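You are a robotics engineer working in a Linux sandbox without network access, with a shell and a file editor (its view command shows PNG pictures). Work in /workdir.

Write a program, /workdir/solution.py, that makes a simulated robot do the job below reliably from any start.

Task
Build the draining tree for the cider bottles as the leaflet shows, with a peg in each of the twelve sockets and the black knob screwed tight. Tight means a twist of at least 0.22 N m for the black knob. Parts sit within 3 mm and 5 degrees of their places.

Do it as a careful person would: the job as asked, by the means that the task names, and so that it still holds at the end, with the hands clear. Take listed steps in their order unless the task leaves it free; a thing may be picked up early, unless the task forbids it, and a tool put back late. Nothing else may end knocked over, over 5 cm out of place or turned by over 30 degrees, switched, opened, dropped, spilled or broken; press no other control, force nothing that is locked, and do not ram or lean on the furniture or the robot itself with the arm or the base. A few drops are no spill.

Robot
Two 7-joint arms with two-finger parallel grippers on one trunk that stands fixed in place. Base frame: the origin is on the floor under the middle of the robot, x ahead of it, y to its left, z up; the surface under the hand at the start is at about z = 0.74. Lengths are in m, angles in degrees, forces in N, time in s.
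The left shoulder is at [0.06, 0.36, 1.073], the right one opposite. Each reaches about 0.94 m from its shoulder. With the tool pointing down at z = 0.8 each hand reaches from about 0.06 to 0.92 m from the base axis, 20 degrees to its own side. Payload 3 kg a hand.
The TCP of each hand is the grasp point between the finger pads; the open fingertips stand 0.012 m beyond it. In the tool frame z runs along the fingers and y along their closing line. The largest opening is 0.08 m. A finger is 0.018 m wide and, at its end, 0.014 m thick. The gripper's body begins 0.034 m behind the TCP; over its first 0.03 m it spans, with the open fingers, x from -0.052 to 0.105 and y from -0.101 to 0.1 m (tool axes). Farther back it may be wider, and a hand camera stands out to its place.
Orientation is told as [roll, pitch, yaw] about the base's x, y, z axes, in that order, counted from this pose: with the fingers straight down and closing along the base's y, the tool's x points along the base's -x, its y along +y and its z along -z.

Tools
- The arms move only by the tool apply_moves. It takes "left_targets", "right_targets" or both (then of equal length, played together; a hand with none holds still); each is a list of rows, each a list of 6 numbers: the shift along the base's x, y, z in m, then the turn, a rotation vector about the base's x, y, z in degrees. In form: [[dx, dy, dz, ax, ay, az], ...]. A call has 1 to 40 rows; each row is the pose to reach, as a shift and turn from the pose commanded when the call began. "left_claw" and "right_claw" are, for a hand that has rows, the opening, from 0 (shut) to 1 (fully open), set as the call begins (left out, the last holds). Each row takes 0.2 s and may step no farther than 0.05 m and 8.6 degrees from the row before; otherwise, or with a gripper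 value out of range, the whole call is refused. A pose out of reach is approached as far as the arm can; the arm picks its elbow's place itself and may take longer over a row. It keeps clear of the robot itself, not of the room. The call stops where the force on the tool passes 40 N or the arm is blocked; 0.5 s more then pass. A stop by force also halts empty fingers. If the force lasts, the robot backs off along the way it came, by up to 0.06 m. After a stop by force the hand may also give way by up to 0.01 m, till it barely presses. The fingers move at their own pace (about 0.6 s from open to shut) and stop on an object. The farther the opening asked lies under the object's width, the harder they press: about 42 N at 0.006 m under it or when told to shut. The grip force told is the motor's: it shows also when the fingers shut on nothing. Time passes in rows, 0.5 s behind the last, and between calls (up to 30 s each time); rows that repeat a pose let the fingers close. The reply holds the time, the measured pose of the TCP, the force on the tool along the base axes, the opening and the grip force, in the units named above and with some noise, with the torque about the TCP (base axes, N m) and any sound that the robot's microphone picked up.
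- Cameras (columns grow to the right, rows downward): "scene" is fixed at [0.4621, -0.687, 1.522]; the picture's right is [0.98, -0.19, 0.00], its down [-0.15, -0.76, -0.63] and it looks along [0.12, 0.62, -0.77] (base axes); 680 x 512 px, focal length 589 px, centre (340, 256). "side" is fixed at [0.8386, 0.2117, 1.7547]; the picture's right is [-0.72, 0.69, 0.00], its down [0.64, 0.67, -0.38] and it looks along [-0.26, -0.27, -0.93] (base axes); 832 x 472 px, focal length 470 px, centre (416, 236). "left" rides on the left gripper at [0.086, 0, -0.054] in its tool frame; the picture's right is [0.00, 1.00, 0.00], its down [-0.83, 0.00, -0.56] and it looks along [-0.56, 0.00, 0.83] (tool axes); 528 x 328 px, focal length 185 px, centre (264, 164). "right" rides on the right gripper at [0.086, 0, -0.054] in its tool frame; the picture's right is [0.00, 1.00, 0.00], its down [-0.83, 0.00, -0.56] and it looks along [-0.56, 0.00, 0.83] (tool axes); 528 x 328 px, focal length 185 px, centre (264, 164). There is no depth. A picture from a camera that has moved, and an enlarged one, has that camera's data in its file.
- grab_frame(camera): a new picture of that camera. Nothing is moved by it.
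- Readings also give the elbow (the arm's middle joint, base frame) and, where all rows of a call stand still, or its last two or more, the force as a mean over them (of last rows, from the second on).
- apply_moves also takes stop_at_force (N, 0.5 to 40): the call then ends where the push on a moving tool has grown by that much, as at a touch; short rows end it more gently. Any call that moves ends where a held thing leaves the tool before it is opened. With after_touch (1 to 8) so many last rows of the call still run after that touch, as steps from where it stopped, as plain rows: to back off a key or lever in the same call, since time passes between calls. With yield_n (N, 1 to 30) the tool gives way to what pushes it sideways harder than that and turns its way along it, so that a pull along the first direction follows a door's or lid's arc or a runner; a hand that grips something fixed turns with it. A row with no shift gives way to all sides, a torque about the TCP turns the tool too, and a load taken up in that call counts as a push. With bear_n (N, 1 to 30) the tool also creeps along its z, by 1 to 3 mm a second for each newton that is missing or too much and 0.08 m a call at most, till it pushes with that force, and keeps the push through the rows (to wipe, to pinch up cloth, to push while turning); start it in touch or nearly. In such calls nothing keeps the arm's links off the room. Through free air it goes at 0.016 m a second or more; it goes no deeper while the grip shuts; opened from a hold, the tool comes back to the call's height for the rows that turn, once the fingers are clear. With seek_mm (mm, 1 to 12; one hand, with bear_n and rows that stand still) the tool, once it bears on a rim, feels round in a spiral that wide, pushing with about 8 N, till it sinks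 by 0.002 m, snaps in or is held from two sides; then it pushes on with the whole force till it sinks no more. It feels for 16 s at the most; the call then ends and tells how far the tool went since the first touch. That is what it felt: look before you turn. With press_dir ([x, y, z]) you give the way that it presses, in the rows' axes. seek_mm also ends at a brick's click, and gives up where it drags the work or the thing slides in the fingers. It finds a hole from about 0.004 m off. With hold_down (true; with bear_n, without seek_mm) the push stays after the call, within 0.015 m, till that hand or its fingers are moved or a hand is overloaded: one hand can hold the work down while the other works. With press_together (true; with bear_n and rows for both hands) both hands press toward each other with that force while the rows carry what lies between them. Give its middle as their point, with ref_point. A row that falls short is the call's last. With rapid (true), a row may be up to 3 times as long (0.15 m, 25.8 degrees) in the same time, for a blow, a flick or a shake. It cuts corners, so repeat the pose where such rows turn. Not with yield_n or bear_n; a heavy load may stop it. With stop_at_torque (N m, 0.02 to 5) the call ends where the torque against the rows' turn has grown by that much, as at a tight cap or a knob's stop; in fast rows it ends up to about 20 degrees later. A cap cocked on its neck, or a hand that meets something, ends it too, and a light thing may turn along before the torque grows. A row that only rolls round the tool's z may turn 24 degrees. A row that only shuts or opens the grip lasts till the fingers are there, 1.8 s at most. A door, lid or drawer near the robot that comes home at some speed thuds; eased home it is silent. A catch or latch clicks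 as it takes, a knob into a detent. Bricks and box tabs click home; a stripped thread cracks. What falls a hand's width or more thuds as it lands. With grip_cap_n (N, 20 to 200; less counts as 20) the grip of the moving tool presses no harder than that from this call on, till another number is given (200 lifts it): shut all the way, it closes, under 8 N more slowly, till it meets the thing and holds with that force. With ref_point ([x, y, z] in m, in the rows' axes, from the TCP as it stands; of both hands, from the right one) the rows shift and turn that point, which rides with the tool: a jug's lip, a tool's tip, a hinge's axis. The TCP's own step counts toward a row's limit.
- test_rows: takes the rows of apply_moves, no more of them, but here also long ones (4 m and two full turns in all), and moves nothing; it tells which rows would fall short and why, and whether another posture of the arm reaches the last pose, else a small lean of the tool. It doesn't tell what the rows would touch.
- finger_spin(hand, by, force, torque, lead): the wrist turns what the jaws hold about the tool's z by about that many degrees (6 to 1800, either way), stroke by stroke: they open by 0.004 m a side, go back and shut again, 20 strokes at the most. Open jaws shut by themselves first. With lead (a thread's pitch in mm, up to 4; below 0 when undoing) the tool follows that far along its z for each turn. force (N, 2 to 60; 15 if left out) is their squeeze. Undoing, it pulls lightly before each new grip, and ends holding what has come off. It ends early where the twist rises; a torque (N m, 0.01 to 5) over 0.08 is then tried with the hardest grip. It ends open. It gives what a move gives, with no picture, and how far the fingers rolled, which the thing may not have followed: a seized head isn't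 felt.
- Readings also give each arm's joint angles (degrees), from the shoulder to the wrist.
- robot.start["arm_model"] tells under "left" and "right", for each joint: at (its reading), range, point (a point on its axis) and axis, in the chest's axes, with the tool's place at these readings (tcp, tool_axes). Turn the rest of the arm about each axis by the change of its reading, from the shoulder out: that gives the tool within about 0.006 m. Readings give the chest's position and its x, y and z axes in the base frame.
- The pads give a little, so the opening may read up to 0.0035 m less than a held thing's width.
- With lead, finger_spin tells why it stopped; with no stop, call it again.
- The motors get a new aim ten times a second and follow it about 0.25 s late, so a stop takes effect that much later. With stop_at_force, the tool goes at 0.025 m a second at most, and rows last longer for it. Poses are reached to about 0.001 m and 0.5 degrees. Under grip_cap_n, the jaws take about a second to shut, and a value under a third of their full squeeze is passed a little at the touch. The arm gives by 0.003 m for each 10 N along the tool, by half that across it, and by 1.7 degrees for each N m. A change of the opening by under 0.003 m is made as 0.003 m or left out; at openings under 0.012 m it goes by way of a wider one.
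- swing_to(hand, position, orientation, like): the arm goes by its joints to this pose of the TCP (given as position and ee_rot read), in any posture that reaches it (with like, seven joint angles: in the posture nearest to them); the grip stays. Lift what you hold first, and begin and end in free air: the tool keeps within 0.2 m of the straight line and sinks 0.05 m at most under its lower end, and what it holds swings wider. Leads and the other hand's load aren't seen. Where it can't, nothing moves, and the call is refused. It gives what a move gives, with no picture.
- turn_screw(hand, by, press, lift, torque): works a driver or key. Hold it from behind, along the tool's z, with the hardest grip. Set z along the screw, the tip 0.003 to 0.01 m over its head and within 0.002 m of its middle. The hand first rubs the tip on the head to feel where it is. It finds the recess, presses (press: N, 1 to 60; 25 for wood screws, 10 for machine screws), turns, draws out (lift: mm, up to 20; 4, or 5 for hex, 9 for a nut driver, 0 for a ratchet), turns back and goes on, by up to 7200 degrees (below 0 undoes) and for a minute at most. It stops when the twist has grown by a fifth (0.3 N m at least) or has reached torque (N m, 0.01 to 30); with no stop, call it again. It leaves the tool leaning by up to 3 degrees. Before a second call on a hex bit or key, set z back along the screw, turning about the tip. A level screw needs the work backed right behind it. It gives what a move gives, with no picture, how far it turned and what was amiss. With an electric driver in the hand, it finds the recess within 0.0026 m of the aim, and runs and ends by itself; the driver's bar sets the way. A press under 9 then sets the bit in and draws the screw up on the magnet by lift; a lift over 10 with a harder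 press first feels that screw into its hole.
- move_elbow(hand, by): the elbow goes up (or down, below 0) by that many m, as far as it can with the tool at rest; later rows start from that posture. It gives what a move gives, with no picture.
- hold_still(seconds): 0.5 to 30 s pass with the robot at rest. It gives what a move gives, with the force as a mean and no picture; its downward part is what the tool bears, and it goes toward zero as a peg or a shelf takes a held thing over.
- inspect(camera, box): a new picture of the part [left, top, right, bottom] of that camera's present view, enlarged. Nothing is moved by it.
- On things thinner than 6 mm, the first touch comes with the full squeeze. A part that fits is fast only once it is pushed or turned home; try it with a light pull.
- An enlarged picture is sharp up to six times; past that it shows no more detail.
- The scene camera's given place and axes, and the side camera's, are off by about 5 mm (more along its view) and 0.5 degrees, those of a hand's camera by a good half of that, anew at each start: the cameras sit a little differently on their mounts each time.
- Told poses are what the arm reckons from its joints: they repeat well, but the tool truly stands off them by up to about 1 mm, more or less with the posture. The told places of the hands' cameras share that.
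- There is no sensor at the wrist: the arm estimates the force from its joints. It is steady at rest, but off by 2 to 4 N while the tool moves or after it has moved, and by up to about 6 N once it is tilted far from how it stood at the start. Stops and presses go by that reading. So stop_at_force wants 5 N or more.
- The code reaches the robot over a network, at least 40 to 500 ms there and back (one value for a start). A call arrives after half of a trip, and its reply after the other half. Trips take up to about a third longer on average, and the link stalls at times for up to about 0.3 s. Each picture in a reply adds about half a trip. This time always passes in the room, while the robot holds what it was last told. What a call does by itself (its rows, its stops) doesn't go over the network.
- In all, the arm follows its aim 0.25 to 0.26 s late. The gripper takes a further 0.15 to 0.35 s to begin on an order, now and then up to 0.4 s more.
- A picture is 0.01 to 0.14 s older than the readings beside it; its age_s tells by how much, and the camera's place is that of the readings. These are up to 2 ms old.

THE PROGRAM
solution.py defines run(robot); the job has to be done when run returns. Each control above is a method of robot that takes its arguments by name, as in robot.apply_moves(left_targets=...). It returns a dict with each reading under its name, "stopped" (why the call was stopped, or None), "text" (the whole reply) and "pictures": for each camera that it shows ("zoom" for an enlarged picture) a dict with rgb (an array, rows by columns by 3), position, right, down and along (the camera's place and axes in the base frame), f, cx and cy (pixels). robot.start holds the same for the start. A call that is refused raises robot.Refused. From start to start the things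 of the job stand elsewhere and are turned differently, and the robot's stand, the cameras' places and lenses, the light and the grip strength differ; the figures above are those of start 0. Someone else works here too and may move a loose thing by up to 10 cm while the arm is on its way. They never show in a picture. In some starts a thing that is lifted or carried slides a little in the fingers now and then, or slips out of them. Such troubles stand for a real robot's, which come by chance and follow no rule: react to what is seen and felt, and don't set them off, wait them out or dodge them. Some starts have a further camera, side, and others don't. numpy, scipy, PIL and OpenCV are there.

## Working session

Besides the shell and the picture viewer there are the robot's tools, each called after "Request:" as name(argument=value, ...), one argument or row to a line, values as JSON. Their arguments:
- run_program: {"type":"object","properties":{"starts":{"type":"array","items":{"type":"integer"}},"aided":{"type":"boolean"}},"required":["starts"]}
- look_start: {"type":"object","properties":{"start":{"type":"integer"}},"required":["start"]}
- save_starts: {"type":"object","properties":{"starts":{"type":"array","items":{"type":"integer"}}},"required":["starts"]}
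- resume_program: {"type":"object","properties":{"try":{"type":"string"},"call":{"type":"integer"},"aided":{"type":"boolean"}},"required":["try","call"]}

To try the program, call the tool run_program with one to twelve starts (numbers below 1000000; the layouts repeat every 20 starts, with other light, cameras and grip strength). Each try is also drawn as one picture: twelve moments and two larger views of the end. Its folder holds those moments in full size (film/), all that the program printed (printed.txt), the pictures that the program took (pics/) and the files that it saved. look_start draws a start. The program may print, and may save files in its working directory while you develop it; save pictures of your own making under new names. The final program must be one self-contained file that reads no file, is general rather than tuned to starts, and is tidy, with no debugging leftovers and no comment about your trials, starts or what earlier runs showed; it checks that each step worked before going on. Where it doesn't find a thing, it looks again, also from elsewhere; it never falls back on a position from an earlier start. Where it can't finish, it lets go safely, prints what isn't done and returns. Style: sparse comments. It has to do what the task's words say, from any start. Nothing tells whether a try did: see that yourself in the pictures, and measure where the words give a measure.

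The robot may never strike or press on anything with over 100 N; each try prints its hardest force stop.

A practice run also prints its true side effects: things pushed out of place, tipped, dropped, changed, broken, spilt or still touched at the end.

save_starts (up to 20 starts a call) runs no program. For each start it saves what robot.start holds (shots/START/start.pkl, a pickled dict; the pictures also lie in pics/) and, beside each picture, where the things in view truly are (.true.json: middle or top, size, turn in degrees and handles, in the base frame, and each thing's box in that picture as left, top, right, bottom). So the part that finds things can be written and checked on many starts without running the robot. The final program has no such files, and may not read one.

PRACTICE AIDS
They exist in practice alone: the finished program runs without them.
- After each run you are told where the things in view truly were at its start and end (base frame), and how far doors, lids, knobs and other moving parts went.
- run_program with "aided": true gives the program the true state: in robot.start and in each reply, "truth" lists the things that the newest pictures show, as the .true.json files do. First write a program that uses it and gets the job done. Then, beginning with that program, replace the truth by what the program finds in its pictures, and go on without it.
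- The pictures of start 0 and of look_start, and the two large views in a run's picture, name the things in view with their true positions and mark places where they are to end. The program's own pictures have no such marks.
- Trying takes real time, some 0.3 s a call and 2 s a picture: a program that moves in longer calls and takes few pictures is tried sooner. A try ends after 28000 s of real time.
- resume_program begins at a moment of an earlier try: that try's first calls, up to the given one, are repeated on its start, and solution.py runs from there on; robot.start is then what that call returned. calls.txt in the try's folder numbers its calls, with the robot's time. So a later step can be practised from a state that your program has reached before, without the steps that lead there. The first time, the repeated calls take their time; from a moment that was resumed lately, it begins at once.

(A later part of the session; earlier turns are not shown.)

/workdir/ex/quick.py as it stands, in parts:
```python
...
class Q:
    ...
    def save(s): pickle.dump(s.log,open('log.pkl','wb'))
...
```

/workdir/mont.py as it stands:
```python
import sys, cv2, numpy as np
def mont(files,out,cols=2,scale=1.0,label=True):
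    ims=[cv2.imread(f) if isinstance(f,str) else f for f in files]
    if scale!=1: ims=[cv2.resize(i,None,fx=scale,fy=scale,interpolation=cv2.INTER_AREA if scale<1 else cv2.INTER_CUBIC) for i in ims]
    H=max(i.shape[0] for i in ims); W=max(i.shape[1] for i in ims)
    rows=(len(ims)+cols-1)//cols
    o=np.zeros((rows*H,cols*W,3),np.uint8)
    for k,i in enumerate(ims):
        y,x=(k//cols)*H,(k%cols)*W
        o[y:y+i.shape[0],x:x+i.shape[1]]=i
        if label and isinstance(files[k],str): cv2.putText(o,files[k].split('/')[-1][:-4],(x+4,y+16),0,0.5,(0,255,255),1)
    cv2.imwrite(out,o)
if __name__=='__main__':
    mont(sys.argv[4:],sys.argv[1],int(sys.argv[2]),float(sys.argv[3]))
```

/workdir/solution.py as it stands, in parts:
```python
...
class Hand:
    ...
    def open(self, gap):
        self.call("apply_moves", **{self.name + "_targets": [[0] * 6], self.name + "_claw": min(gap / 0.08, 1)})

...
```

View /workdir/v/end2.png

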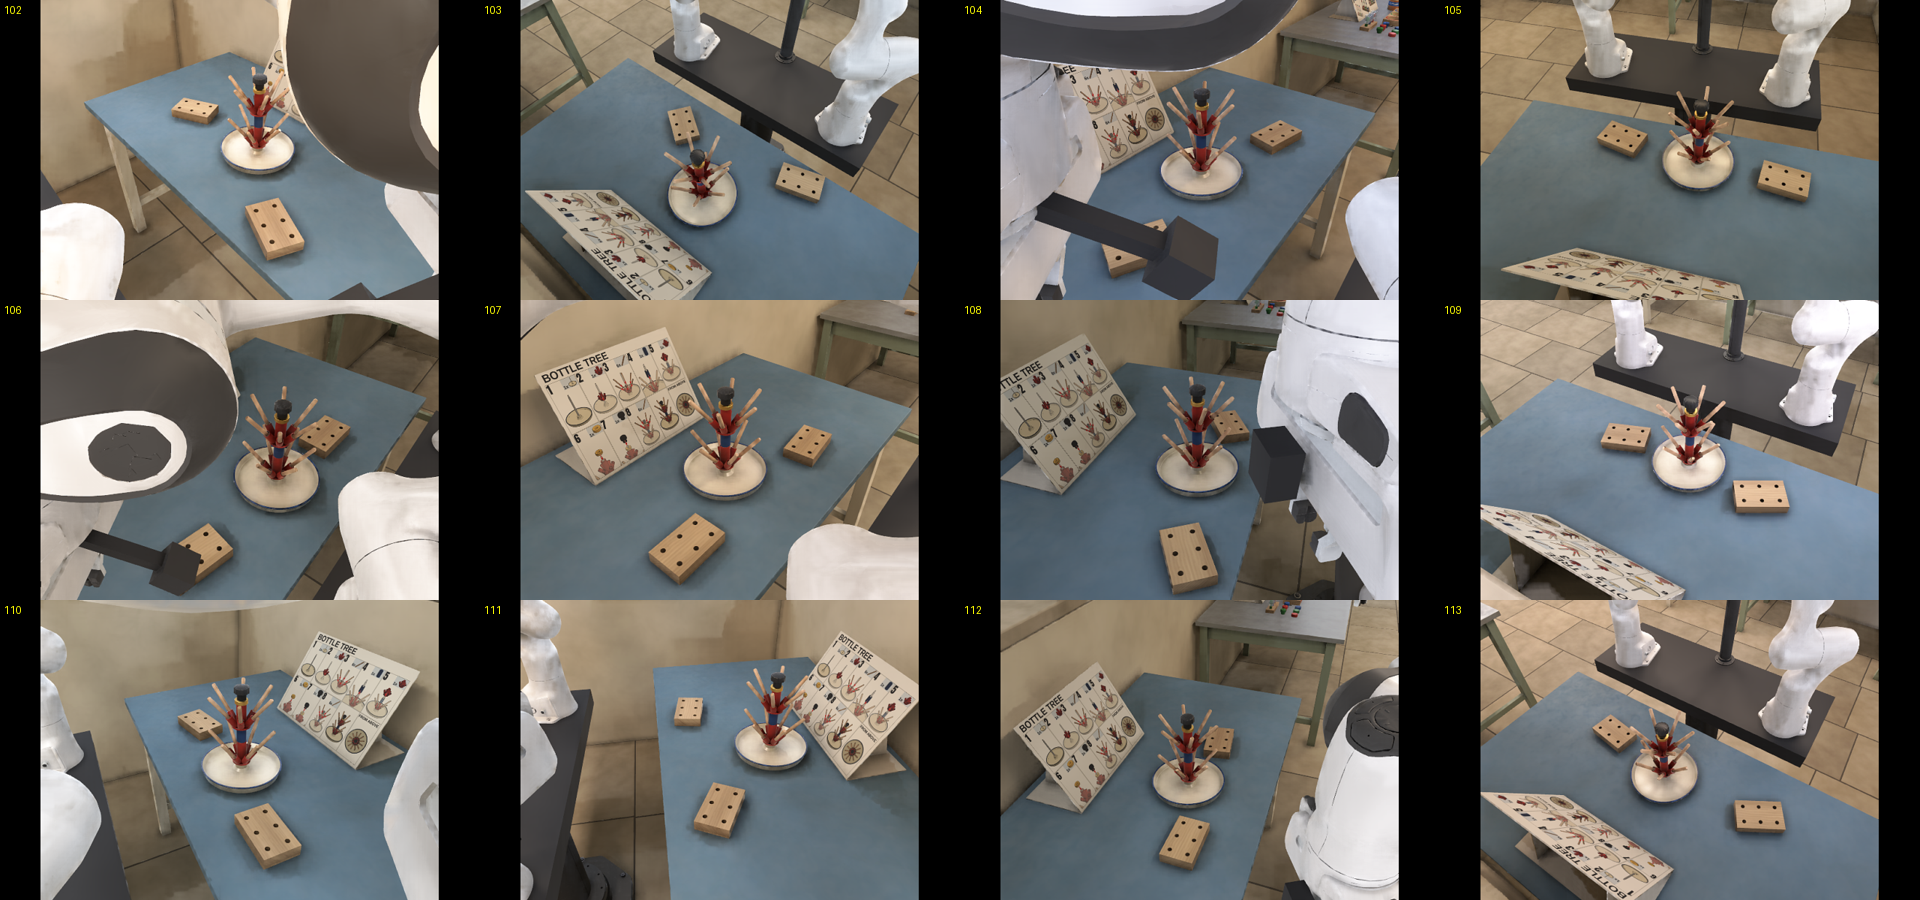

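Request:
run_program(
  starts=[114,115,116,117,118,119,120,121,122,123,124,125],
)

```text
start 114: the program ran to its end; ended at 723 s after 343 calls; force stops 0; side effects: none; picture: runs/045_start114/film.png
truly, at the start (base frame, m): enamel drip dish middle [0.562, 0.185, 0.856], turned -92.0 degrees; six-socket hub middle [0.758, 0.161, 0.773], turned 48.0 degrees; tree peg middle [0.541, 0.431, 0.799], turned -51.0 degrees; tree peg middle [0.571, 0.393, 0.799], turned -51.0 degrees; tree peg middle [0.601, 0.356, 0.799], turned -51.0 degrees; tree peg middle [0.579, 0.461, 0.799], turned -51.0 degrees; tree peg middle [0.609, 0.423, 0.799], turned -51.0 degrees; tree peg middle [0.639, 0.385, 0.799], turned -51.0 degrees; six-socket hub middle [0.747, -0.03, 0.773], turned -112.0 degrees; tree peg middle [0.499, -0.007, 0.799], turned -111.0 degrees; tree peg middle [0.481, -0.052, 0.799], turned -111.0 degrees; tree peg middle [0.464, -0.097, 0.799], turned -111.0 degrees; tree peg middle [0.543, -0.024, 0.799], turned -111.0 degrees; tree peg middle [0.526, -0.069, 0.799], turned -111.0 degrees; tree peg middle [0.509, -0.114, 0.799], turned -111.0 degrees; blue spacer middle [0.733, 0.553, 0.762], turned 51.0 degrees
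truly, at the end (base frame, m): enamel drip dish middle [0.562, 0.185, 0.856], turned -92.0 degrees; six-socket hub middle [0.562, 0.185, 0.914], turned 57.0 degrees; tree peg middle [0.606, 0.156, 0.824], turned -68.0 degrees; tree peg middle [0.515, 0.162, 0.824], turned 164.0 degrees; tree peg middle [0.566, 0.237, 0.824], turned -17.0 degrees; tree peg middle [0.614, 0.181, 0.935], turned -39.0 degrees; tree peg middle [0.539, 0.232, 0.935], turned 9.0 degrees; tree peg middle [0.51, 0.188, 0.935], turned -55.0 degrees; six-socket hub middle [0.563, 0.185, 0.803], turned -94.0 degrees; tree peg middle [0.586, 0.138, 0.935], turned -65.0 degrees; tree peg middle [0.533, 0.141, 0.935], turned -137.0 degrees; tree peg middle [0.591, 0.228, 0.935], turned -75.0 degrees; tree peg middle [0.519, 0.214, 0.824], turned -28.0 degrees; tree peg middle [0.559, 0.133, 0.824], turned -91.0 degrees; tree peg middle [0.61, 0.208, 0.824], turned -64.0 degrees; blue spacer middle [0.561, 0.185, 0.858], turned 51.0 degrees

start 115: the program ran to its end; ended at 746 s after 353 calls; force stops 0; side effects: none; picture: runs/045_start115/film.png
truly, at the start (base frame, m): enamel drip dish middle [0.527, 0.006, 0.856], turned 39.0 degrees; six-socket hub middle [0.605, 0.236, 0.773], turned 69.0 degrees; tree peg middle [0.452, 0.347, 0.799], turned -102.0 degrees; tree peg middle [0.442, 0.3, 0.799], turned -102.0 degrees; tree peg middle [0.432, 0.253, 0.799], turned -102.0 degrees; tree peg middle [0.499, 0.337, 0.799], turned -102.0 degrees; tree peg middle [0.489, 0.29, 0.799], turned -102.0 degrees; tree peg middle [0.479, 0.243, 0.799], turned -102.0 degrees; six-socket hub middle [0.572, -0.46, 0.773], turned 152.0 degrees; tree peg middle [0.46,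 -0.262, 0.799], turned -69.0 degrees; tree peg middle [0.477, -0.307, 0.799], turned -69.0 degrees; tree peg middle [0.494, -0.352, 0.799], turned -69.0 degrees; tree peg middle [0.505, -0.245, 0.799], turned -69.0 degrees; tree peg middle [0.522, -0.29, 0.799], turned -69.0 degrees; tree peg middle [0.539, -0.334, 0.799], turned -69.0 degrees; blue spacer middle [0.651, 0.366, 0.762], turned -78.0 degrees
truly, at the end (base frame, m): enamel drip dish middle [0.527, 0.006, 0.856], turned 39.0 degrees; six-socket hub middle [0.528, 0.005, 0.803], turned 91.0 degrees; tree peg middle [0.476, 0.004, 0.935], turned -22.0 degrees; tree peg middle [0.555, -0.039, 0.935], turned -135.0 degrees; tree peg middle [0.553, 0.051, 0.935], turned -120.0 degrees; tree peg middle [0.573, 0.032, 0.824], turned -57.0 degrees; tree peg middle [0.483, -0.022, 0.824], turned 119.0 degrees; tree peg middle [0.482, 0.03, 0.824], turned 14.0 degrees; six-socket hub middle [0.528, 0.005, 0.914], turned -179.0 degrees; tree peg middle [0.501, 0.05, 0.935], turned -59.0 degrees; tree peg middle [0.527, 0.058, 0.824], turned -19.0 degrees; tree peg middle [0.503, -0.041, 0.935], turned -29.0 degrees; tree peg middle [0.529, -0.047, 0.824], turned -88.0 degrees; tree peg middle [0.58, 0.007, 0.935], turned -75.0 degrees; tree peg middle [0.574, -0.02, 0.824], turned -128.0 degrees; blue spacer middle [0.528, 0.005, 0.858], turned -89.0 degrees

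start 116: the program ran to its end; ended at 722 s after 350 calls; force stops 0; side effects: none; picture: runs/045_start116/film.png
truly, at the start (base frame, m): enamel drip dish middle [0.568, 0.127, 0.856], turned -94.0 degrees; six-socket hub middle [0.714, 0.343, 0.773], turned -92.0 degrees; tree peg middle [0.571, 0.423, 0.799], turned -98.0 degrees; tree peg middle [0.564, 0.376, 0.799], turned -98.0 degrees; tree peg middle [0.557, 0.328, 0.799], turned -98.0 degrees; tree peg middle [0.618, 0.416, 0.799], turned -98.0 degrees; tree peg middle [0.611, 0.369, 0.799], turned -98.0 degrees; tree peg middle [0.604, 0.321, 0.799], turned -98.0 degrees; six-socket hub middle [0.605, -0.059, 0.773], turned 105.0 degrees; tree peg middle [0.388, -0.071, 0.799], turned -87.0 degrees; tree peg middle [0.391, -0.119, 0.799], turned -87.0 degrees; tree peg middle [0.393, -0.167, 0.799], turned -87.0 degrees; tree peg middle [0.436, -0.069, 0.799], turned -87.0 degrees; tree peg middle [0.438, -0.117, 0.799], turned -87.0 degrees; tree peg middle [0.441, -0.165, 0.799], turned -87.0 degrees; blue spacer middle [0.621, 0.516, 0.762], turned 170.0 degrees
truly, at the end (base frame, m): enamel drip dish middle [0.568, 0.127, 0.856], turned -94.0 degrees; six-socket hub middle [0.568, 0.127, 0.914], turned -117.0 degrees; tree peg middle [0.54, 0.171, 0.935], turned -51.0 degrees; tree peg middle [0.572, 0.075, 0.824], turned -179.0 degrees; tree peg middle [0.612, 0.157, 0.824], turned -80.0 degrees; tree peg middle [0.62, 0.13, 0.935], turned -74.0 degrees; tree peg middle [0.597, 0.083, 0.935], turned -159.0 degrees; tree peg middle [0.592, 0.174, 0.935], turned -64.0 degrees; six-socket hub middle [0.568, 0.127, 0.803], turned 93.0 degrees; tree peg middle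 [0.516, 0.124, 0.935], turned -157.0 degrees; tree peg middle [0.545, 0.08, 0.935], turned -81.0 degrees; tree peg middle [0.565, 0.18, 0.824], turned 3.0 degrees; tree peg middle [0.524, 0.099, 0.824], turned -9.0 degrees; tree peg middle [0.522, 0.151, 0.824], turned -69.0 degrees; tree peg middle [0.615, 0.104, 0.824], turned -7.0 degrees; blue spacer middle [0.568, 0.127, 0.858], turned 156.0 degrees

start 117: the program ran to its end; ended at 746 s after 360 calls; force stops 0; side effects: none; picture: runs/045_start117/film.png
truly, at the start (base frame, m): enamel drip dish middle [0.621, 0.054, 0.856], turned 78.0 degrees; six-socket hub middle [0.344, 0.196, 0.773], turned 44.0 degrees; tree peg middle [0.537, 0.403, 0.799], turned -88.0 degrees; tree peg middle [0.539, 0.355, 0.799], turned -88.0 degrees; tree peg middle [0.541, 0.307, 0.799], turned -88.0 degrees; tree peg middle [0.585, 0.405, 0.799], turned -88.0 degrees; tree peg middle [0.587, 0.357, 0.799], turned -88.0 degrees; tree peg middle [0.589, 0.309, 0.799], turned -88.0 degrees; six-socket hub middle [0.645, -0.311, 0.773], turned -158.0 degrees; tree peg middle [0.377, -0.095, 0.799], turned -95.0 degrees; tree peg middle [0.373, -0.143, 0.799], turned -95.0 degrees; tree peg middle [0.369, -0.191, 0.799], turned -95.0 degrees; tree peg middle [0.425, -0.1, 0.799], turned -95.0 degrees; tree peg middle [0.421, -0.147, 0.799], turned -95.0 degrees; tree peg middle [0.416, -0.195, 0.799], turned -95.0 degrees; blue spacer middle [0.415, 0.317, 0.762], turned -28.0 degrees
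truly, at the end (base frame, m): enamel drip dish middle [0.621, 0.054, 0.856], turned 78.0 degrees; six-socket hub middle [0.622, 0.054, 0.803], turned 93.0 degrees; tree peg middle [0.666, 0.083, 0.824], turned -105.0 degrees; tree peg middle [0.645, 0.101, 0.935], turned -66.0 degrees; tree peg middle [0.669, 0.031, 0.824], turned -140.0 degrees; tree peg middle [0.593, 0.099, 0.935], turned -124.0 degrees; tree peg middle [0.578, 0.026, 0.824], turned -151.0 degrees; tree peg middle [0.673, 0.058, 0.935], turned -110.0 degrees; six-socket hub middle [0.621, 0.055, 0.914], turned -117.0 degrees; tree peg middle [0.649, 0.011, 0.935], turned -159.0 degrees; tree peg middle [0.597, 0.008, 0.935], turned -117.0 degrees; tree peg middle [0.568, 0.052, 0.935], turned -162.0 degrees; tree peg middle [0.575, 0.079, 0.824], turned 173.0 degrees; tree peg middle [0.619, 0.107, 0.824], turned 44.0 degrees; tree peg middle [0.624, 0.002, 0.824], turned -130.0 degrees; blue spacer middle [0.621, 0.054, 0.858], turned -75.0 degrees

start 118: the program ran to its end; ended at 764 s after 348 calls; force stops 0; side effects: none; picture: runs/045_start118/film.png
truly, at the start (base frame, m): enamel drip dish middle [0.441, 0.064, 0.856], turned 94.0 degrees; six-socket hub middle [0.633, 0.466, 0.773], turned -127.0 degrees; tree peg middle [0.442, 0.346, 0.799], turned -102.0 degrees; tree peg middle [0.433, 0.299, 0.799], turned -102.0 degrees; tree peg middle [0.423, 0.252, 0.799], turned -102.0 degrees; tree peg middle [0.489, 0.336, 0.799], turned -102.0 degrees; tree peg middle [0.48, 0.289, 0.799], turned -102.0 degrees; tree peg middle [0.47, 0.242, 0.799], turned -102.0 degrees; six-socket hub middle [0.667, 0.004, 0.773], turned -56.0 degrees; tree peg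 middle [0.444, -0.139, 0.799], turned -81.0 degrees; tree peg middle [0.451, -0.187, 0.799], turned -81.0 degrees; tree peg middle [0.459, -0.234, 0.799], turned -81.0 degrees; tree peg middle [0.491, -0.132, 0.799], turned -81.0 degrees; tree peg middle [0.499, -0.179, 0.799], turned -81.0 degrees; tree peg middle [0.506, -0.227, 0.799], turned -81.0 degrees; blue spacer middle [0.419, 0.471, 0.762], turned 148.0 degrees
truly, at the end (base frame, m): enamel drip dish middle [0.441, 0.064, 0.856], turned 94.0 degrees; six-socket hub middle [0.442, 0.064, 0.914], turned 179.0 degrees; tree peg middle [0.389, 0.065, 0.935], turned -38.0 degrees; tree peg middle [0.441, 0.012, 0.824], turned 177.0 degrees; tree peg middle [0.415, 0.019, 0.935], turned 172.0 degrees; tree peg middle [0.469, 0.109, 0.935], turned -101.0 degrees; tree peg middle [0.487, 0.038, 0.824], turned -179.0 degrees; tree peg middle [0.396, 0.039, 0.824], turned 101.0 degrees; six-socket hub middle [0.442, 0.065, 0.803], turned -31.0 degrees; tree peg middle [0.467, 0.018, 0.935], turned -9.0 degrees; tree peg middle [0.494, 0.063, 0.935], turned -150.0 degrees; tree peg middle [0.416, 0.11, 0.935], turned -10.0 degrees; tree peg middle [0.396, 0.091, 0.824], turned 36.0 degrees; tree peg middle [0.442, 0.117, 0.824], turned -1.0 degrees; tree peg middle [0.487, 0.09, 0.824], turned -152.0 degrees; blue spacer middle [0.441, 0.064, 0.858], turned 103.0 degrees

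start 119: the program ran to its end; ended at 794 s after 351 calls; force stops 0; side effects: none; picture: runs/045_start119/film.png
truly, at the start (base frame, m): enamel drip dish middle [0.473, 0.097, 0.856], turned -106.0 degrees; six-socket hub middle [0.637, 0.324, 0.773], turned 134.0 degrees; tree peg middle [0.422, 0.422, 0.799], turned -104.0 degrees; tree peg middle [0.411, 0.376, 0.799], turned -104.0 degrees; tree peg middle [0.4, 0.329, 0.799], turned -104.0 degrees; tree peg middle [0.469, 0.411, 0.799], turned -104.0 degrees; tree peg middle [0.458, 0.364, 0.799], turned -104.0 degrees; tree peg middle [0.446, 0.318, 0.799], turned -104.0 degrees; six-socket hub middle [0.576, -0.121, 0.773], turned -103.0 degrees; tree peg middle [0.351, -0.117, 0.799], turned -115.0 degrees; tree peg middle [0.331, -0.161, 0.799], turned -115.0 degrees; tree peg middle [0.31, -0.204, 0.799], turned -115.0 degrees; tree peg middle [0.394, -0.138, 0.799], turned -115.0 degrees; tree peg middle [0.374, -0.181, 0.799], turned -115.0 degrees; tree peg middle [0.354, -0.225, 0.799], turned -115.0 degrees; blue spacer middle [0.667, 0.485, 0.762], turned 110.0 degrees
truly, at the end (base frame, m): enamel drip dish middle [0.473, 0.097, 0.856], turned -106.0 degrees; six-socket hub middle [0.474, 0.098, 0.803], turned 86.0 degrees; tree peg middle [0.45, 0.145, 0.935], turned -146.0 degrees; tree peg middle [0.443, 0.054, 0.935], turned -166.0 degrees; tree peg middle [0.42, 0.101, 0.935], turned -144.0 degrees; tree peg middle [0.521, 0.121, 0.824], turned -77.0 degrees; tree peg middle [0.426, 0.075, 0.824], turned 140.0 degrees; tree peg middle [0.43, 0.127, 0.824], turned -123.0 degrees; six-socket hub middle [0.473, 0.098, 0.914], turned -124.0 degrees;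 tree peg middle [0.525, 0.095, 0.935], turned -23.0 degrees; tree peg middle [0.502, 0.141, 0.935], turned -32.0 degrees; tree peg middle [0.496, 0.051, 0.935], turned -21.0 degrees; tree peg middle [0.517, 0.069, 0.824], turned -54.0 degrees; tree peg middle [0.471, 0.045, 0.824], turned -142.0 degrees; tree peg middle [0.477, 0.15, 0.824], turned -2.0 degrees; blue spacer middle [0.474, 0.098, 0.858], turned 50.0 degrees

start 120: the program ran to its end; ended at 725 s after 346 calls; force stops 0; side effects: none; picture: runs/045_start120/film.png
truly, at the start (base frame, m): enamel drip dish middle [0.602, -0.019, 0.856], turned -72.0 degrees; six-socket hub middle [0.75, 0.197, 0.773], turned 104.0 degrees; tree peg middle [0.598, 0.29, 0.799], turned -111.0 degrees; tree peg middle [0.581, 0.245, 0.799], turned -111.0 degrees; tree peg middle [0.564, 0.201, 0.799], turned -111.0 degrees; tree peg middle [0.643, 0.273, 0.799], turned -111.0 degrees; tree peg middle [0.626, 0.228, 0.799], turned -111.0 degrees; tree peg middle [0.608, 0.183, 0.799], turned -111.0 degrees; six-socket hub middle [0.782, -0.366, 0.773], turned 152.0 degrees; tree peg middle [0.477, -0.2, 0.799], turned -96.0 degrees; tree peg middle [0.472, -0.248, 0.799], turned -96.0 degrees; tree peg middle [0.467, -0.295, 0.799], turned -96.0 degrees; tree peg middle [0.525, -0.205, 0.799], turned -96.0 degrees; tree peg middle [0.52, -0.253, 0.799], turned -96.0 degrees; tree peg middle [0.514, -0.3, 0.799], turned -96.0 degrees; blue spacer middle [0.412, 0.372, 0.762], turned 160.0 degrees
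truly, at the end (base frame, m): enamel drip dish middle [0.602, -0.019, 0.856], turned -72.0 degrees; six-socket hub middle [0.602, -0.02, 0.803], turned 91.0 degrees; tree peg middle [0.627, 0.026, 0.935], turned -83.0 degrees; tree peg middle [0.647, 0.007, 0.824], turned -100.0 degrees; tree peg middle [0.557, -0.047, 0.824], turned -73.0 degrees; tree peg middle [0.549, -0.021, 0.935], turned 139.0 degrees; tree peg middle [0.576, -0.066, 0.935], turned 174.0 degrees; tree peg middle [0.602, 0.032, 0.824], turned -95.0 degrees; six-socket hub middle [0.602, -0.02, 0.914], turned -179.0 degrees; tree peg middle [0.629, -0.065, 0.935], turned -128.0 degrees; tree peg middle [0.575, 0.025, 0.935], turned -79.0 degrees; tree peg middle [0.654, -0.019, 0.935], turned -123.0 degrees; tree peg middle [0.556, 0.005, 0.824], turned -23.0 degrees; tree peg middle [0.603, -0.072, 0.824], turned -128.0 degrees; tree peg middle [0.648, -0.045, 0.824], turned -121.0 degrees; blue spacer middle [0.602, -0.02, 0.858], turned 130.0 degrees

start 121: the program ran to its end; ended at 709 s after 346 calls; force stops 0; side effects: none; picture: runs/045_start121/film.png
truly, at the start (base frame, m): enamel drip dish middle [0.5, 0.054, 0.856], turned -117.0 degrees; six-socket hub middle [0.703, 0.317, 0.773], turned -53.0 degrees; tree peg middle [0.532, 0.372, 0.799], turned -92.0 degrees; tree peg middle [0.531, 0.324, 0.799], turned -92.0 degrees; tree peg middle [0.529, 0.276, 0.799], turned -92.0 degrees; tree peg middle [0.58, 0.37, 0.799], turned -92.0 degrees; tree peg middle [0.579, 0.322, 0.799], turned -92.0 degrees; tree peg middle [0.577, 0.274, 0.799], turned -92.0 degrees; six-socket hub middle [0.662, -0.205, 0.773], turned -22.0 degrees; tree peg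 middle [0.487, -0.204, 0.799], turned -89.0 degrees; tree peg middle [0.487, -0.252, 0.799], turned -89.0 degrees; tree peg middle [0.488, -0.3, 0.799], turned -89.0 degrees; tree peg middle [0.535, -0.203, 0.799], turned -89.0 degrees; tree peg middle [0.535, -0.251, 0.799], turned -89.0 degrees; tree peg middle [0.536, -0.299, 0.799], turned -89.0 degrees; blue spacer middle [0.359, 0.238, 0.762], turned 32.0 degrees
truly, at the end (base frame, m): enamel drip dish middle [0.5, 0.054, 0.856], turned -117.0 degrees; six-socket hub middle [0.501, 0.054, 0.803], turned -89.0 degrees; tree peg middle [0.553, 0.054, 0.935], turned -67.0 degrees; tree peg middle [0.547, 0.028, 0.824], turned -49.0 degrees; tree peg middle [0.456, 0.027, 0.824], turned 144.0 degrees; tree peg middle [0.5, 0.106, 0.824], turned -131.0 degrees; tree peg middle [0.475, 0.008, 0.935], turned 165.0 degrees; tree peg middle [0.474, 0.099, 0.935], turned -8.0 degrees; six-socket hub middle [0.501, 0.053, 0.914], turned 1.0 degrees; tree peg middle [0.546, 0.081, 0.824], turned -58.0 degrees; tree peg middle [0.526, 0.099, 0.935], turned -6.0 degrees; tree peg middle [0.455, 0.079, 0.824], turned 45.0 degrees; tree peg middle [0.502, 0.001, 0.824], turned -88.0 degrees; tree peg middle [0.528, 0.009, 0.935], turned -56.0 degrees; tree peg middle [0.448, 0.053, 0.935], turned 20.0 degrees; blue spacer middle [0.5, 0.054, 0.858], turned -12.0 degrees

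start 122: the program ran to its end; ended at 775 s after 358 calls; force stops 0; side effects: none; picture: runs/045_start122/film.png
truly, at the start (base frame, m): enamel drip dish middle [0.685, -0.008, 0.856], turned 98.0 degrees; six-socket hub middle [0.828, 0.21, 0.773], turned -9.0 degrees; tree peg middle [0.629, 0.326, 0.799], turned -64.0 degrees; tree peg middle [0.65, 0.283, 0.799], turned -64.0 degrees; tree peg middle [0.671, 0.24, 0.799], turned -64.0 degrees; tree peg middle [0.672, 0.347, 0.799], turned -64.0 degrees; tree peg middle [0.693, 0.304, 0.799], turned -64.0 degrees; tree peg middle [0.714, 0.261, 0.799], turned -64.0 degrees; six-socket hub middle [0.721, -0.198, 0.773], turned 98.0 degrees; tree peg middle [0.497, -0.197, 0.799], turned -112.0 degrees; tree peg middle [0.479, -0.241, 0.799], turned -112.0 degrees; tree peg middle [0.461, -0.286, 0.799], turned -112.0 degrees; tree peg middle [0.542, -0.215, 0.799], turned -112.0 degrees; tree peg middle [0.523, -0.259, 0.799], turned -112.0 degrees; tree peg middle [0.505, -0.304, 0.799], turned -112.0 degrees; blue spacer middle [0.641, 0.152, 0.762], turned -111.0 degrees
truly, at the end (base frame, m): enamel drip dish middle [0.685, -0.008, 0.856], turned 98.0 degrees; six-socket hub middle [0.685, -0.007, 0.914], turned -5.0 degrees; tree peg middle [0.69, 0.044, 0.824], turned -4.0 degrees; tree peg middle [0.715, 0.036, 0.935], turned -11.0 degrees; tree peg middle [0.737, -0.012, 0.935], turned -95.0 degrees; tree peg middle [0.733, 0.015, 0.824], turned -82.0 degrees; tree peg middle [0.655, -0.05, 0.935], turned -71.0 degrees; tree peg middle [0.632, -0.003, 0.935], turned -121.0 degrees; six-socket hub middle [0.686, -0.008, 0.803], turned 86.0 degrees; tree peg middle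 [0.707, -0.055, 0.935], turned -105.0 degrees; tree peg middle [0.639, -0.031, 0.824], turned -88.0 degrees; tree peg middle [0.662, 0.04, 0.935], turned 10.0 degrees; tree peg middle [0.642, 0.022, 0.824], turned -30.0 degrees; tree peg middle [0.681, -0.06, 0.824], turned -137.0 degrees; tree peg middle [0.729, -0.037, 0.824], turned -172.0 degrees; blue spacer middle [0.685, -0.007, 0.858], turned -96.0 degrees

start 123: the program ran to its end; ended at 885 s after 354 calls; force stops 0; side effects: none; picture: runs/045_start123/film.png
truly, at the start (base frame, m): enamel drip dish middle [0.562, 0.131, 0.856], turned -10.0 degrees; six-socket hub middle [0.542, 0.391, 0.773], turned 77.0 degrees; tree peg middle [0.304, 0.397, 0.799], turned -75.0 degrees; tree peg middle [0.316, 0.351, 0.799], turned -75.0 degrees; tree peg middle [0.329, 0.305, 0.799], turned -75.0 degrees; tree peg middle [0.35, 0.41, 0.799], turned -75.0 degrees; tree peg middle [0.363, 0.363, 0.799], turned -75.0 degrees; tree peg middle [0.375, 0.317, 0.799], turned -75.0 degrees; six-socket hub middle [0.543, -0.308, 0.773], turned -115.0 degrees; tree peg middle [0.406, -0.044, 0.799], turned -125.0 degrees; tree peg middle [0.378, -0.084, 0.799], turned -125.0 degrees; tree peg middle [0.35, -0.123, 0.799], turned -125.0 degrees; tree peg middle [0.445, -0.072, 0.799], turned -125.0 degrees; tree peg middle [0.417, -0.111, 0.799], turned -125.0 degrees; tree peg middle [0.389, -0.15, 0.799], turned -125.0 degrees; blue spacer middle [0.694, 0.308, 0.762], turned 50.0 degrees
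truly, at the end (base frame, m): enamel drip dish middle [0.562, 0.131, 0.856], turned -10.0 degrees; six-socket hub middle [0.563, 0.131, 0.803], turned 31.0 degrees; tree peg middle [0.509, 0.131, 0.935], turned -65.0 degrees; tree peg middle [0.535, 0.176, 0.935], turned -59.0 degrees; tree peg middle [0.614, 0.132, 0.935], turned -146.0 degrees; tree peg middle [0.536, 0.086, 0.935], turned 176.0 degrees; tree peg middle [0.589, 0.086, 0.935], turned -92.0 degrees; tree peg middle [0.517, 0.157, 0.824], turned -47.0 degrees; six-socket hub middle [0.562, 0.131, 0.914], turned -59.0 degrees; tree peg middle [0.562, 0.183, 0.824], turned -23.0 degrees; tree peg middle [0.518, 0.104, 0.824], turned -150.0 degrees; tree peg middle [0.587, 0.177, 0.935], turned -55.0 degrees; tree peg middle [0.609, 0.105, 0.824], turned -119.0 degrees; tree peg middle [0.564, 0.079, 0.824], turned -138.0 degrees; tree peg middle [0.608, 0.158, 0.824], turned -83.0 degrees; brass collar middle [0.562, 0.131, 0.952], turned 16.0 degrees

start 124: the program ran to its end; ended at 728 s after 344 calls; force stops 0; side effects: none; picture: runs/045_start124/film.png
truly, at the start (base frame, m): enamel drip dish middle [0.591, 0.009, 0.856], turned 117.0 degrees; six-socket hub middle [0.715, 0.313, 0.773], turned 34.0 degrees; tree peg middle [0.541, 0.356, 0.799], turned -119.0 degrees; tree peg middle [0.518, 0.314, 0.799], turned -119.0 degrees; tree peg middle [0.495, 0.272, 0.799], turned -119.0 degrees; tree peg middle [0.583, 0.333, 0.799], turned -119.0 degrees; tree peg middle [0.56, 0.291, 0.799], turned -119.0 degrees; tree peg middle [0.537, 0.249, 0.799], turned -119.0 degrees; six-socket hub middle [0.65, -0.351, 0.773], turned 133.0 degrees; tree peg middle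 [0.497, -0.219, 0.799], turned -103.0 degrees; tree peg middle [0.486, -0.266, 0.799], turned -103.0 degrees; tree peg middle [0.475, -0.313, 0.799], turned -103.0 degrees; tree peg middle [0.544, -0.23, 0.799], turned -103.0 degrees; tree peg middle [0.533, -0.277, 0.799], turned -103.0 degrees; tree peg middle [0.522, -0.323, 0.799], turned -103.0 degrees; blue spacer middle [0.346, 0.2, 0.762], turned 34.0 degrees
truly, at the end (base frame, m): enamel drip dish middle [0.591, 0.009, 0.856], turned 117.0 degrees; six-socket hub middle [0.592, 0.008, 0.803], turned 31.0 degrees; tree peg middle [0.616, 0.054, 0.935], turned -83.0 degrees; tree peg middle [0.637, 0.036, 0.824], turned -106.0 degrees; tree peg middle [0.538, 0.008, 0.935], turned 148.0 degrees; tree peg middle [0.643, 0.01, 0.935], turned -68.0 degrees; tree peg middle [0.547, -0.019, 0.824], turned -146.0 degrees; tree peg middle [0.546, 0.034, 0.824], turned 151.0 degrees; six-socket hub middle [0.591, 0.009, 0.914], turned -179.0 degrees; tree peg middle [0.566, -0.037, 0.935], turned -80.0 degrees; tree peg middle [0.564, 0.053, 0.935], turned -92.0 degrees; tree peg middle [0.618, -0.036, 0.935], turned -125.0 degrees; tree peg middle [0.593, -0.044, 0.824], turned -138.0 degrees; tree peg middle [0.591, 0.061, 0.824], turned 2.0 degrees; tree peg middle [0.638, -0.017, 0.824], turned -129.0 degrees; blue spacer middle [0.591, 0.009, 0.858], turned -11.0 degrees

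start 125: the program ran to its end; ended at 804 s after 345 calls; force stops 0; side effects: none; picture: runs/045_start125/film.png
truly, at the start (base frame, m): enamel drip dish middle [0.456, 0.111, 0.856], turned -150.0 degrees; six-socket hub middle [0.706, 0.115, 0.773], turned -120.0 degrees; tree peg middle [0.452, 0.424, 0.799], turned -97.0 degrees; tree peg middle [0.446, 0.376, 0.799], turned -97.0 degrees; tree peg middle [0.44, 0.328, 0.799], turned -97.0 degrees; tree peg middle [0.499, 0.418, 0.799], turned -97.0 degrees; tree peg middle [0.494, 0.37, 0.799], turned -97.0 degrees; tree peg middle [0.488, 0.323, 0.799], turned -97.0 degrees; six-socket hub middle [0.604, -0.128, 0.773], turned 15.0 degrees; tree peg middle [0.415, -0.096, 0.799], turned -103.0 degrees; tree peg middle [0.405, -0.143, 0.799], turned -103.0 degrees; tree peg middle [0.394, -0.189, 0.799], turned -103.0 degrees; tree peg middle [0.462, -0.107, 0.799], turned -103.0 degrees; tree peg middle [0.451, -0.153, 0.799], turned -103.0 degrees; tree peg middle [0.441, -0.2, 0.799], turned -103.0 degrees; blue spacer middle [0.557, 0.305, 0.762], turned -151.0 degrees
truly, at the end (base frame, m): enamel drip dish middle [0.456, 0.111, 0.856], turned -150.0 degrees; six-socket hub middle [0.456, 0.111, 0.914], turned -123.0 degrees; tree peg middle [0.403, 0.113, 0.935], turned -115.0 degrees; tree peg middle [0.431, 0.157, 0.935], turned -82.0 degrees; tree peg middle [0.501, 0.083, 0.824], turned -170.0 degrees; tree peg middle [0.484, 0.155, 0.935], turned -103.0 degrees; tree peg middle [0.41, 0.087, 0.824], turned 102.0 degrees; tree peg middle [0.503, 0.135, 0.824], turned -133.0 degrees; six-socket hub middle [0.456, 0.111, 0.803], turned 28.0 degrees; tree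 peg middle [0.508, 0.108, 0.935], turned -134.0 degrees; tree peg middle [0.48, 0.064, 0.935], turned -97.0 degrees; tree peg middle [0.428, 0.066, 0.935], turned -107.0 degrees; tree peg middle [0.454, 0.058, 0.824], turned -141.0 degrees; tree peg middle [0.412, 0.139, 0.824], turned -81.0 degrees; tree peg middle [0.459, 0.163, 0.824], turned 55.0 degrees; blue spacer middle [0.456, 0.112, 0.858], turned -166.0 degrees
```

```bash
cd /workdir && sed -n 1,70p runs/044_start102/calls.txt | tr '\n' ';'; echo; grep -n "slipped out" -B14 -A6 solution.py | sed -n 1,90p
```

```text
1 1.5 s apply_moves;2 2.9 s apply_moves;3 5.1 s swing_to;4 7.0 s swing_to;5 7.1 s grab_frame;6 8.0 s apply_moves;7 8.2 s inspect;8 8.8 s grab_frame;9 9.6 s apply_moves;10 9.8 s inspect;11 10.3 s grab_frame;12 10.5 s grab_frame;13 12.2 s inspect;14 16.4 s inspect;15 19.7 s inspect;16 21.1 s inspect;17 22.7 s inspect;18 23.2 s inspect;19 23.6 s inspect;20 24.0 s inspect;21 27.5 s swing_to;22 29.6 s swing_to;23 29.7 s inspect;24 32.8 s swing_to;25 32.9 s inspect;26 39.7 s swing_to;27 44.1 s swing_to;28 45.4 s apply_moves;29 45.5 s grab_frame;30 46.8 s apply_moves;31 46.9 s inspect;32 51.1 s apply_moves;33 52.4 s apply_moves;34 53.8 s apply_moves;35 56.3 s swing_to;36 57.9 s swing_to;37 58.1 s inspect;38 59.4 s apply_moves;39 60.9 s apply_moves;40 70.3 s apply_moves;41 71.5 s apply_moves;42 74.2 s apply_moves;43 74.3 s inspect;44 77.9 s swing_to;45 79.9 s swing_to;46 80.0 s inspect;47 81.6 s swing_to;48 84.2 s swing_to;49 84.3 s inspect;50 93.4 s swing_to;51 94.9 s swing_to;52 97.8 s swing_to;53 99.5 s swing_to;54 101.3 s apply_moves;55 101.4 s grab_frame;56 102.4 s apply_moves;57 102.6 s inspect;58 106.3 s apply_moves;59 107.5 s apply_moves;60 108.8 s apply_moves;61 111.9 s swing_to;62 115.6 s swing_to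;63 115.8 s inspect;64 117.1 s apply_moves;65 118.3 s apply_moves;66 123.1 s apply_moves;67 124.1 s apply_moves;68 125.3 s apply_moves;69 125.4 s inspect;70 128.9 s swing_to;
1083-
1084-    def posture_for(self, T):
1085-        q, reached = self.chain.solve(T[None], [[0, 15, 0, 100, 0, 70, 0]], 40, ease=0.3)
1086-        return q[0] if reached[0] else None
1087-
1088-    def call(self, control, **arguments):
1089-        reply = getattr(self.robot, control)(**arguments)
1090-        self.reading.update(reply)
1091-        part = self.held
1092-        if part:
1093-            part.T = self.T @ self.hold
1094-            if self.gap < SHUT or "left the tool" in (reply["stopped"] or ""):
1095-                self.release()
1096-                part.lost = True
1097:                raise Trouble(f"the {part.kind} has slipped out of the fingers")
1098-        return reply
1099-
1100-    def follow(self, poses, force=None):
1101-        """Leads the tool through the poses; with a force, only till it touches something."""
1102-        T = self.T
1103-        rows = [[*(P[:3, 3] - T[:3, 3]).tolist(), *rotvec(P[:3, :3] @ T[:3, :3].T).tolist()] for P in poses]
```

```bash
cd /workdir && for d in runs/045_*; do echo "== $d: $(cat $d/printed.txt | tr '\n' '|') spins $(grep -c finger_spin $d/calls.txt)"; done; cmp solution.py runs/045_start114/solution.py && cmp solution.py runs/044_start102/solution.py && echo same; python3 - <<'E'
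import glob, json, numpy as np
from PIL import Image, ImageDraw
ims=[]
for d in sorted(glob.glob('runs/045_*')):
    f=sorted(glob.glob(d+'/film/*.png'))[-1]
    im=Image.open(f).convert('RGB')
    im=im.resize((480,int(480*im.size[1]/im.size[0])))
    ImageDraw.Draw(im).text((4,4),d[-3:],fill=(255,255,0))
    ims.append(im)
h=max(i.size[1] for i in ims)
M=Image.new('RGB',(480*4,h*3))
for k,i in enumerate(ims): M.paste(i,(480*(k%4),h*(k//4)))
M.save('v/end3.png')
E
python3 mont.py v/end4.png 4 0.6 $(for d in runs/045_*; do ls $d/pics/*.png | tail -1; done); grep -n "" runs/044_start102/calls.txt | sed -n 165,235p | cut -d: -f2 | tr '\n' ';'
```

```text
== runs/045_start114:  spins 3
== runs/045_start115:  spins 3
== runs/045_start116:  spins 3
== runs/045_start117:  spins 3
== runs/045_start118:  spins 3
== runs/045_start119:  spins 3
== runs/045_start120:  spins 3
== runs/045_start121:  spins 3
== runs/045_start122:  spins 3
== runs/045_start123:  spins 3
== runs/045_start124:  spins 3
== runs/045_start125:  spins 3
same
165 289.8 s apply_moves;166 289.9 s inspect;167 294.6 s swing_to;168 297.4 s swing_to;169 298.6 s apply_moves;170 298.7 s grab_frame;171 300.1 s apply_moves;172 300.2 s inspect;173 303.9 s apply_moves;174 305.1 s apply_moves;175 306.8 s apply_moves;176 308.6 s swing_to;177 309.5 s swing_to;178 309.6 s inspect;179 310.8 s apply_moves;180 312.3 s apply_moves;181 317.9 s apply_moves;182 319.1 s apply_moves;183 320.6 s apply_moves;184 320.7 s inspect;185 327.8 s swing_to;186 329.2 s swing_to;187 332.6 s swing_to;188 334.1 s swing_to;189 335.1 s apply_moves;190 335.2 s grab_frame;191 336.5 s apply_moves;192 336.6 s inspect;193 340.4 s apply_moves;194 341.6 s apply_moves;195 343.1 s apply_moves;196 344.3 s apply_moves;197 347.2 s swing_to;198 348.1 s swing_to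;199 348.3 s inspect;200 351.4 s swing_to;201 351.5 s inspect;202 355.2 s swing_to;203 355.3 s grab_frame;204 355.5 s inspect;205 355.7 s inspect;206 356.0 s inspect;207 356.1 s inspect;208 366.1 s swing_to;209 366.2 s inspect;210 370.0 s swing_to;211 370.1 s inspect;212 403.4 s swing_to;213 404.6 s apply_moves;214 404.7 s grab_frame;215 406.1 s apply_moves;216 406.3 s inspect;217 410.2 s apply_moves;218 411.5 s apply_moves;219 413.1 s apply_moves;220 415.9 s swing_to;221 416.9 s swing_to;222 417.0 s inspect;223 417.7 s inspect;224 418.6 s apply_moves;225 420.1 s apply_moves;226 427.6 s apply_moves;227 428.8 s apply_moves;228 430.5 s apply_moves;229 430.6 s inspect;230 435.9 s swing_to;231 437.4 s swing_to;232 440.1 s swing_to;233 441.3 s apply_moves;234 441.4 s grab_frame;235 443.7 s apply_moves;
```

View /workdir/v/end3.png

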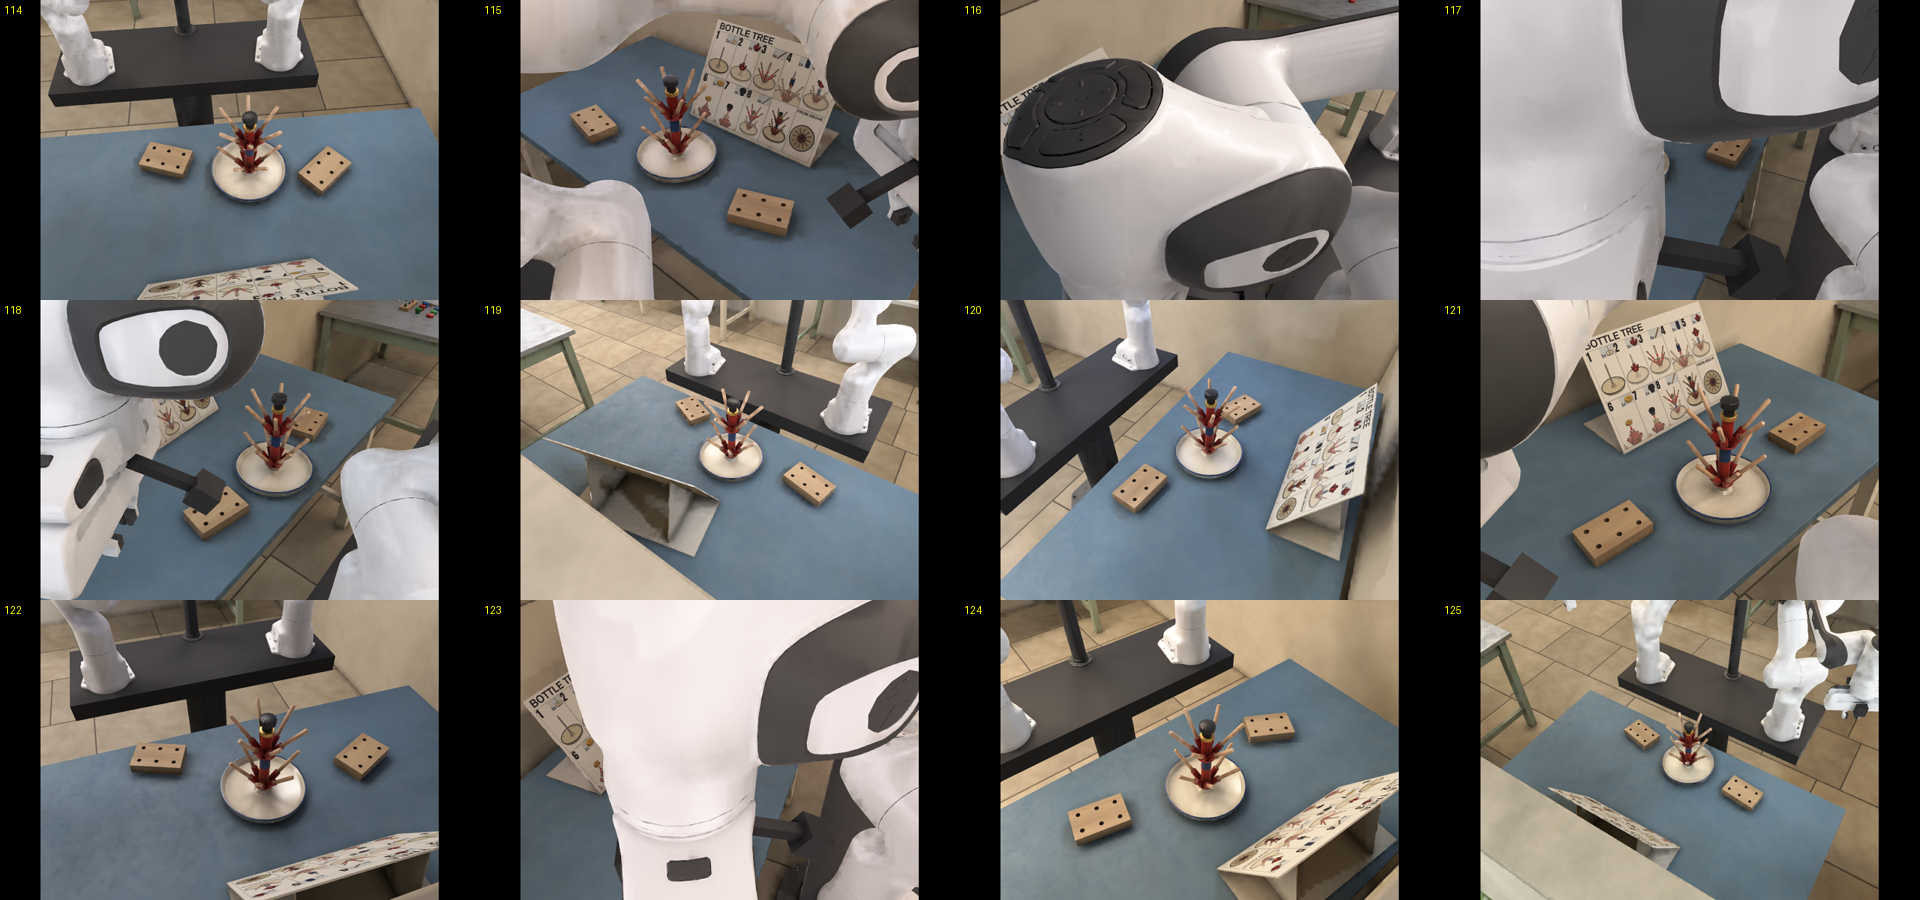

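View /workdir/v/end4.png

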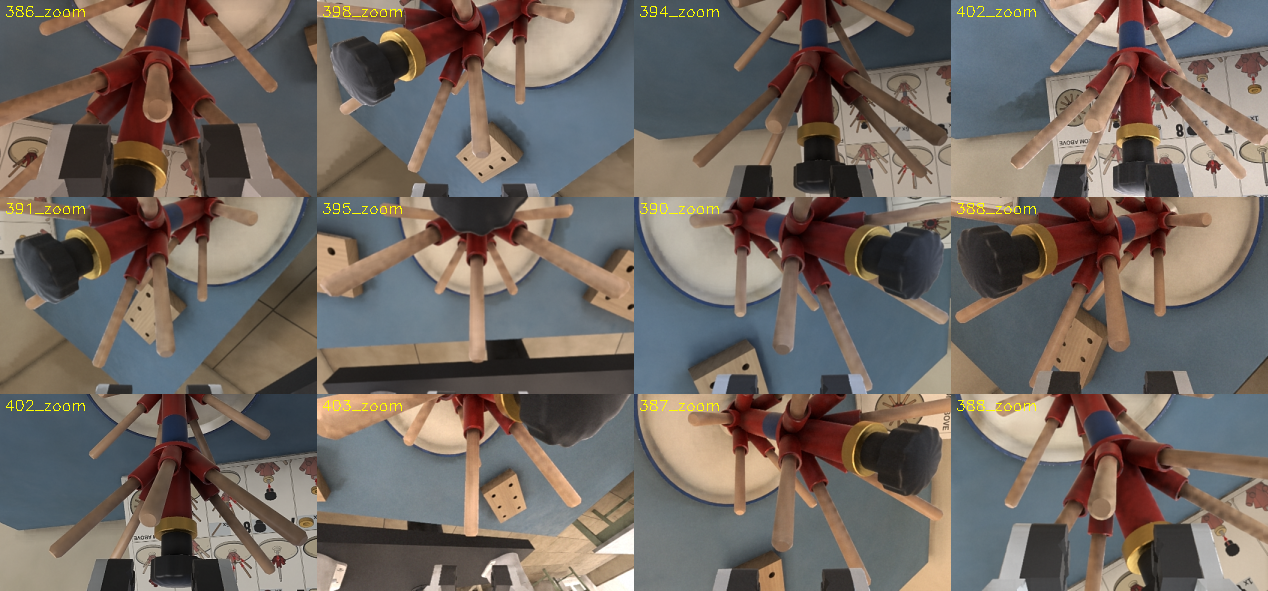

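```bash
cd /workdir && ls runs/045_start123/pics/*.png | tail -22 | xargs -n1 basename | tr '\n' ' '; echo; ls runs/044_start102/pics/*.png | xargs -n1 basename | awk -F_ '$1>=200 && $1<=270' | tr '\n' ' '; python3 mont.py v/a.png 4 0.6 $(ls runs/045_start123/pics/*_zoom.png | tail -12); python3 mont.py v/b.png 5 0.5 $(ls runs/044_start102/pics/*.png | awk -F/ '{split($NF,a,"_"); if (a[1]>=216 && a[1]<=262) print}')
```

```text
300_zoom.png 307_zoom.png 311_right.png 313_zoom.png 319_zoom.png 326_zoom.png 333_left.png 335_zoom.png 341_zoom.png 348_zoom.png 352_left.png 354_zoom.png 360_zoom.png 367_zoom.png 371_left.png 373_zoom.png 378_zoom.png 384_zoom.png 389_left.png 391_zoom.png 397_zoom.png 403_zoom.png 
202_right.png 204_zoom.png 211_zoom.png 218_zoom.png 224_left.png 226_zoom.png 234_zoom.png 236_zoom.png 238_left.png 239_zoom.png 240_zoom.png 241_zoom.png 242_zoom.png 245_zoom.png 247_zoom.png 251_left.png 253_zoom.png 259_zoom.png 260_zoom.png 267_zoom.png 
```

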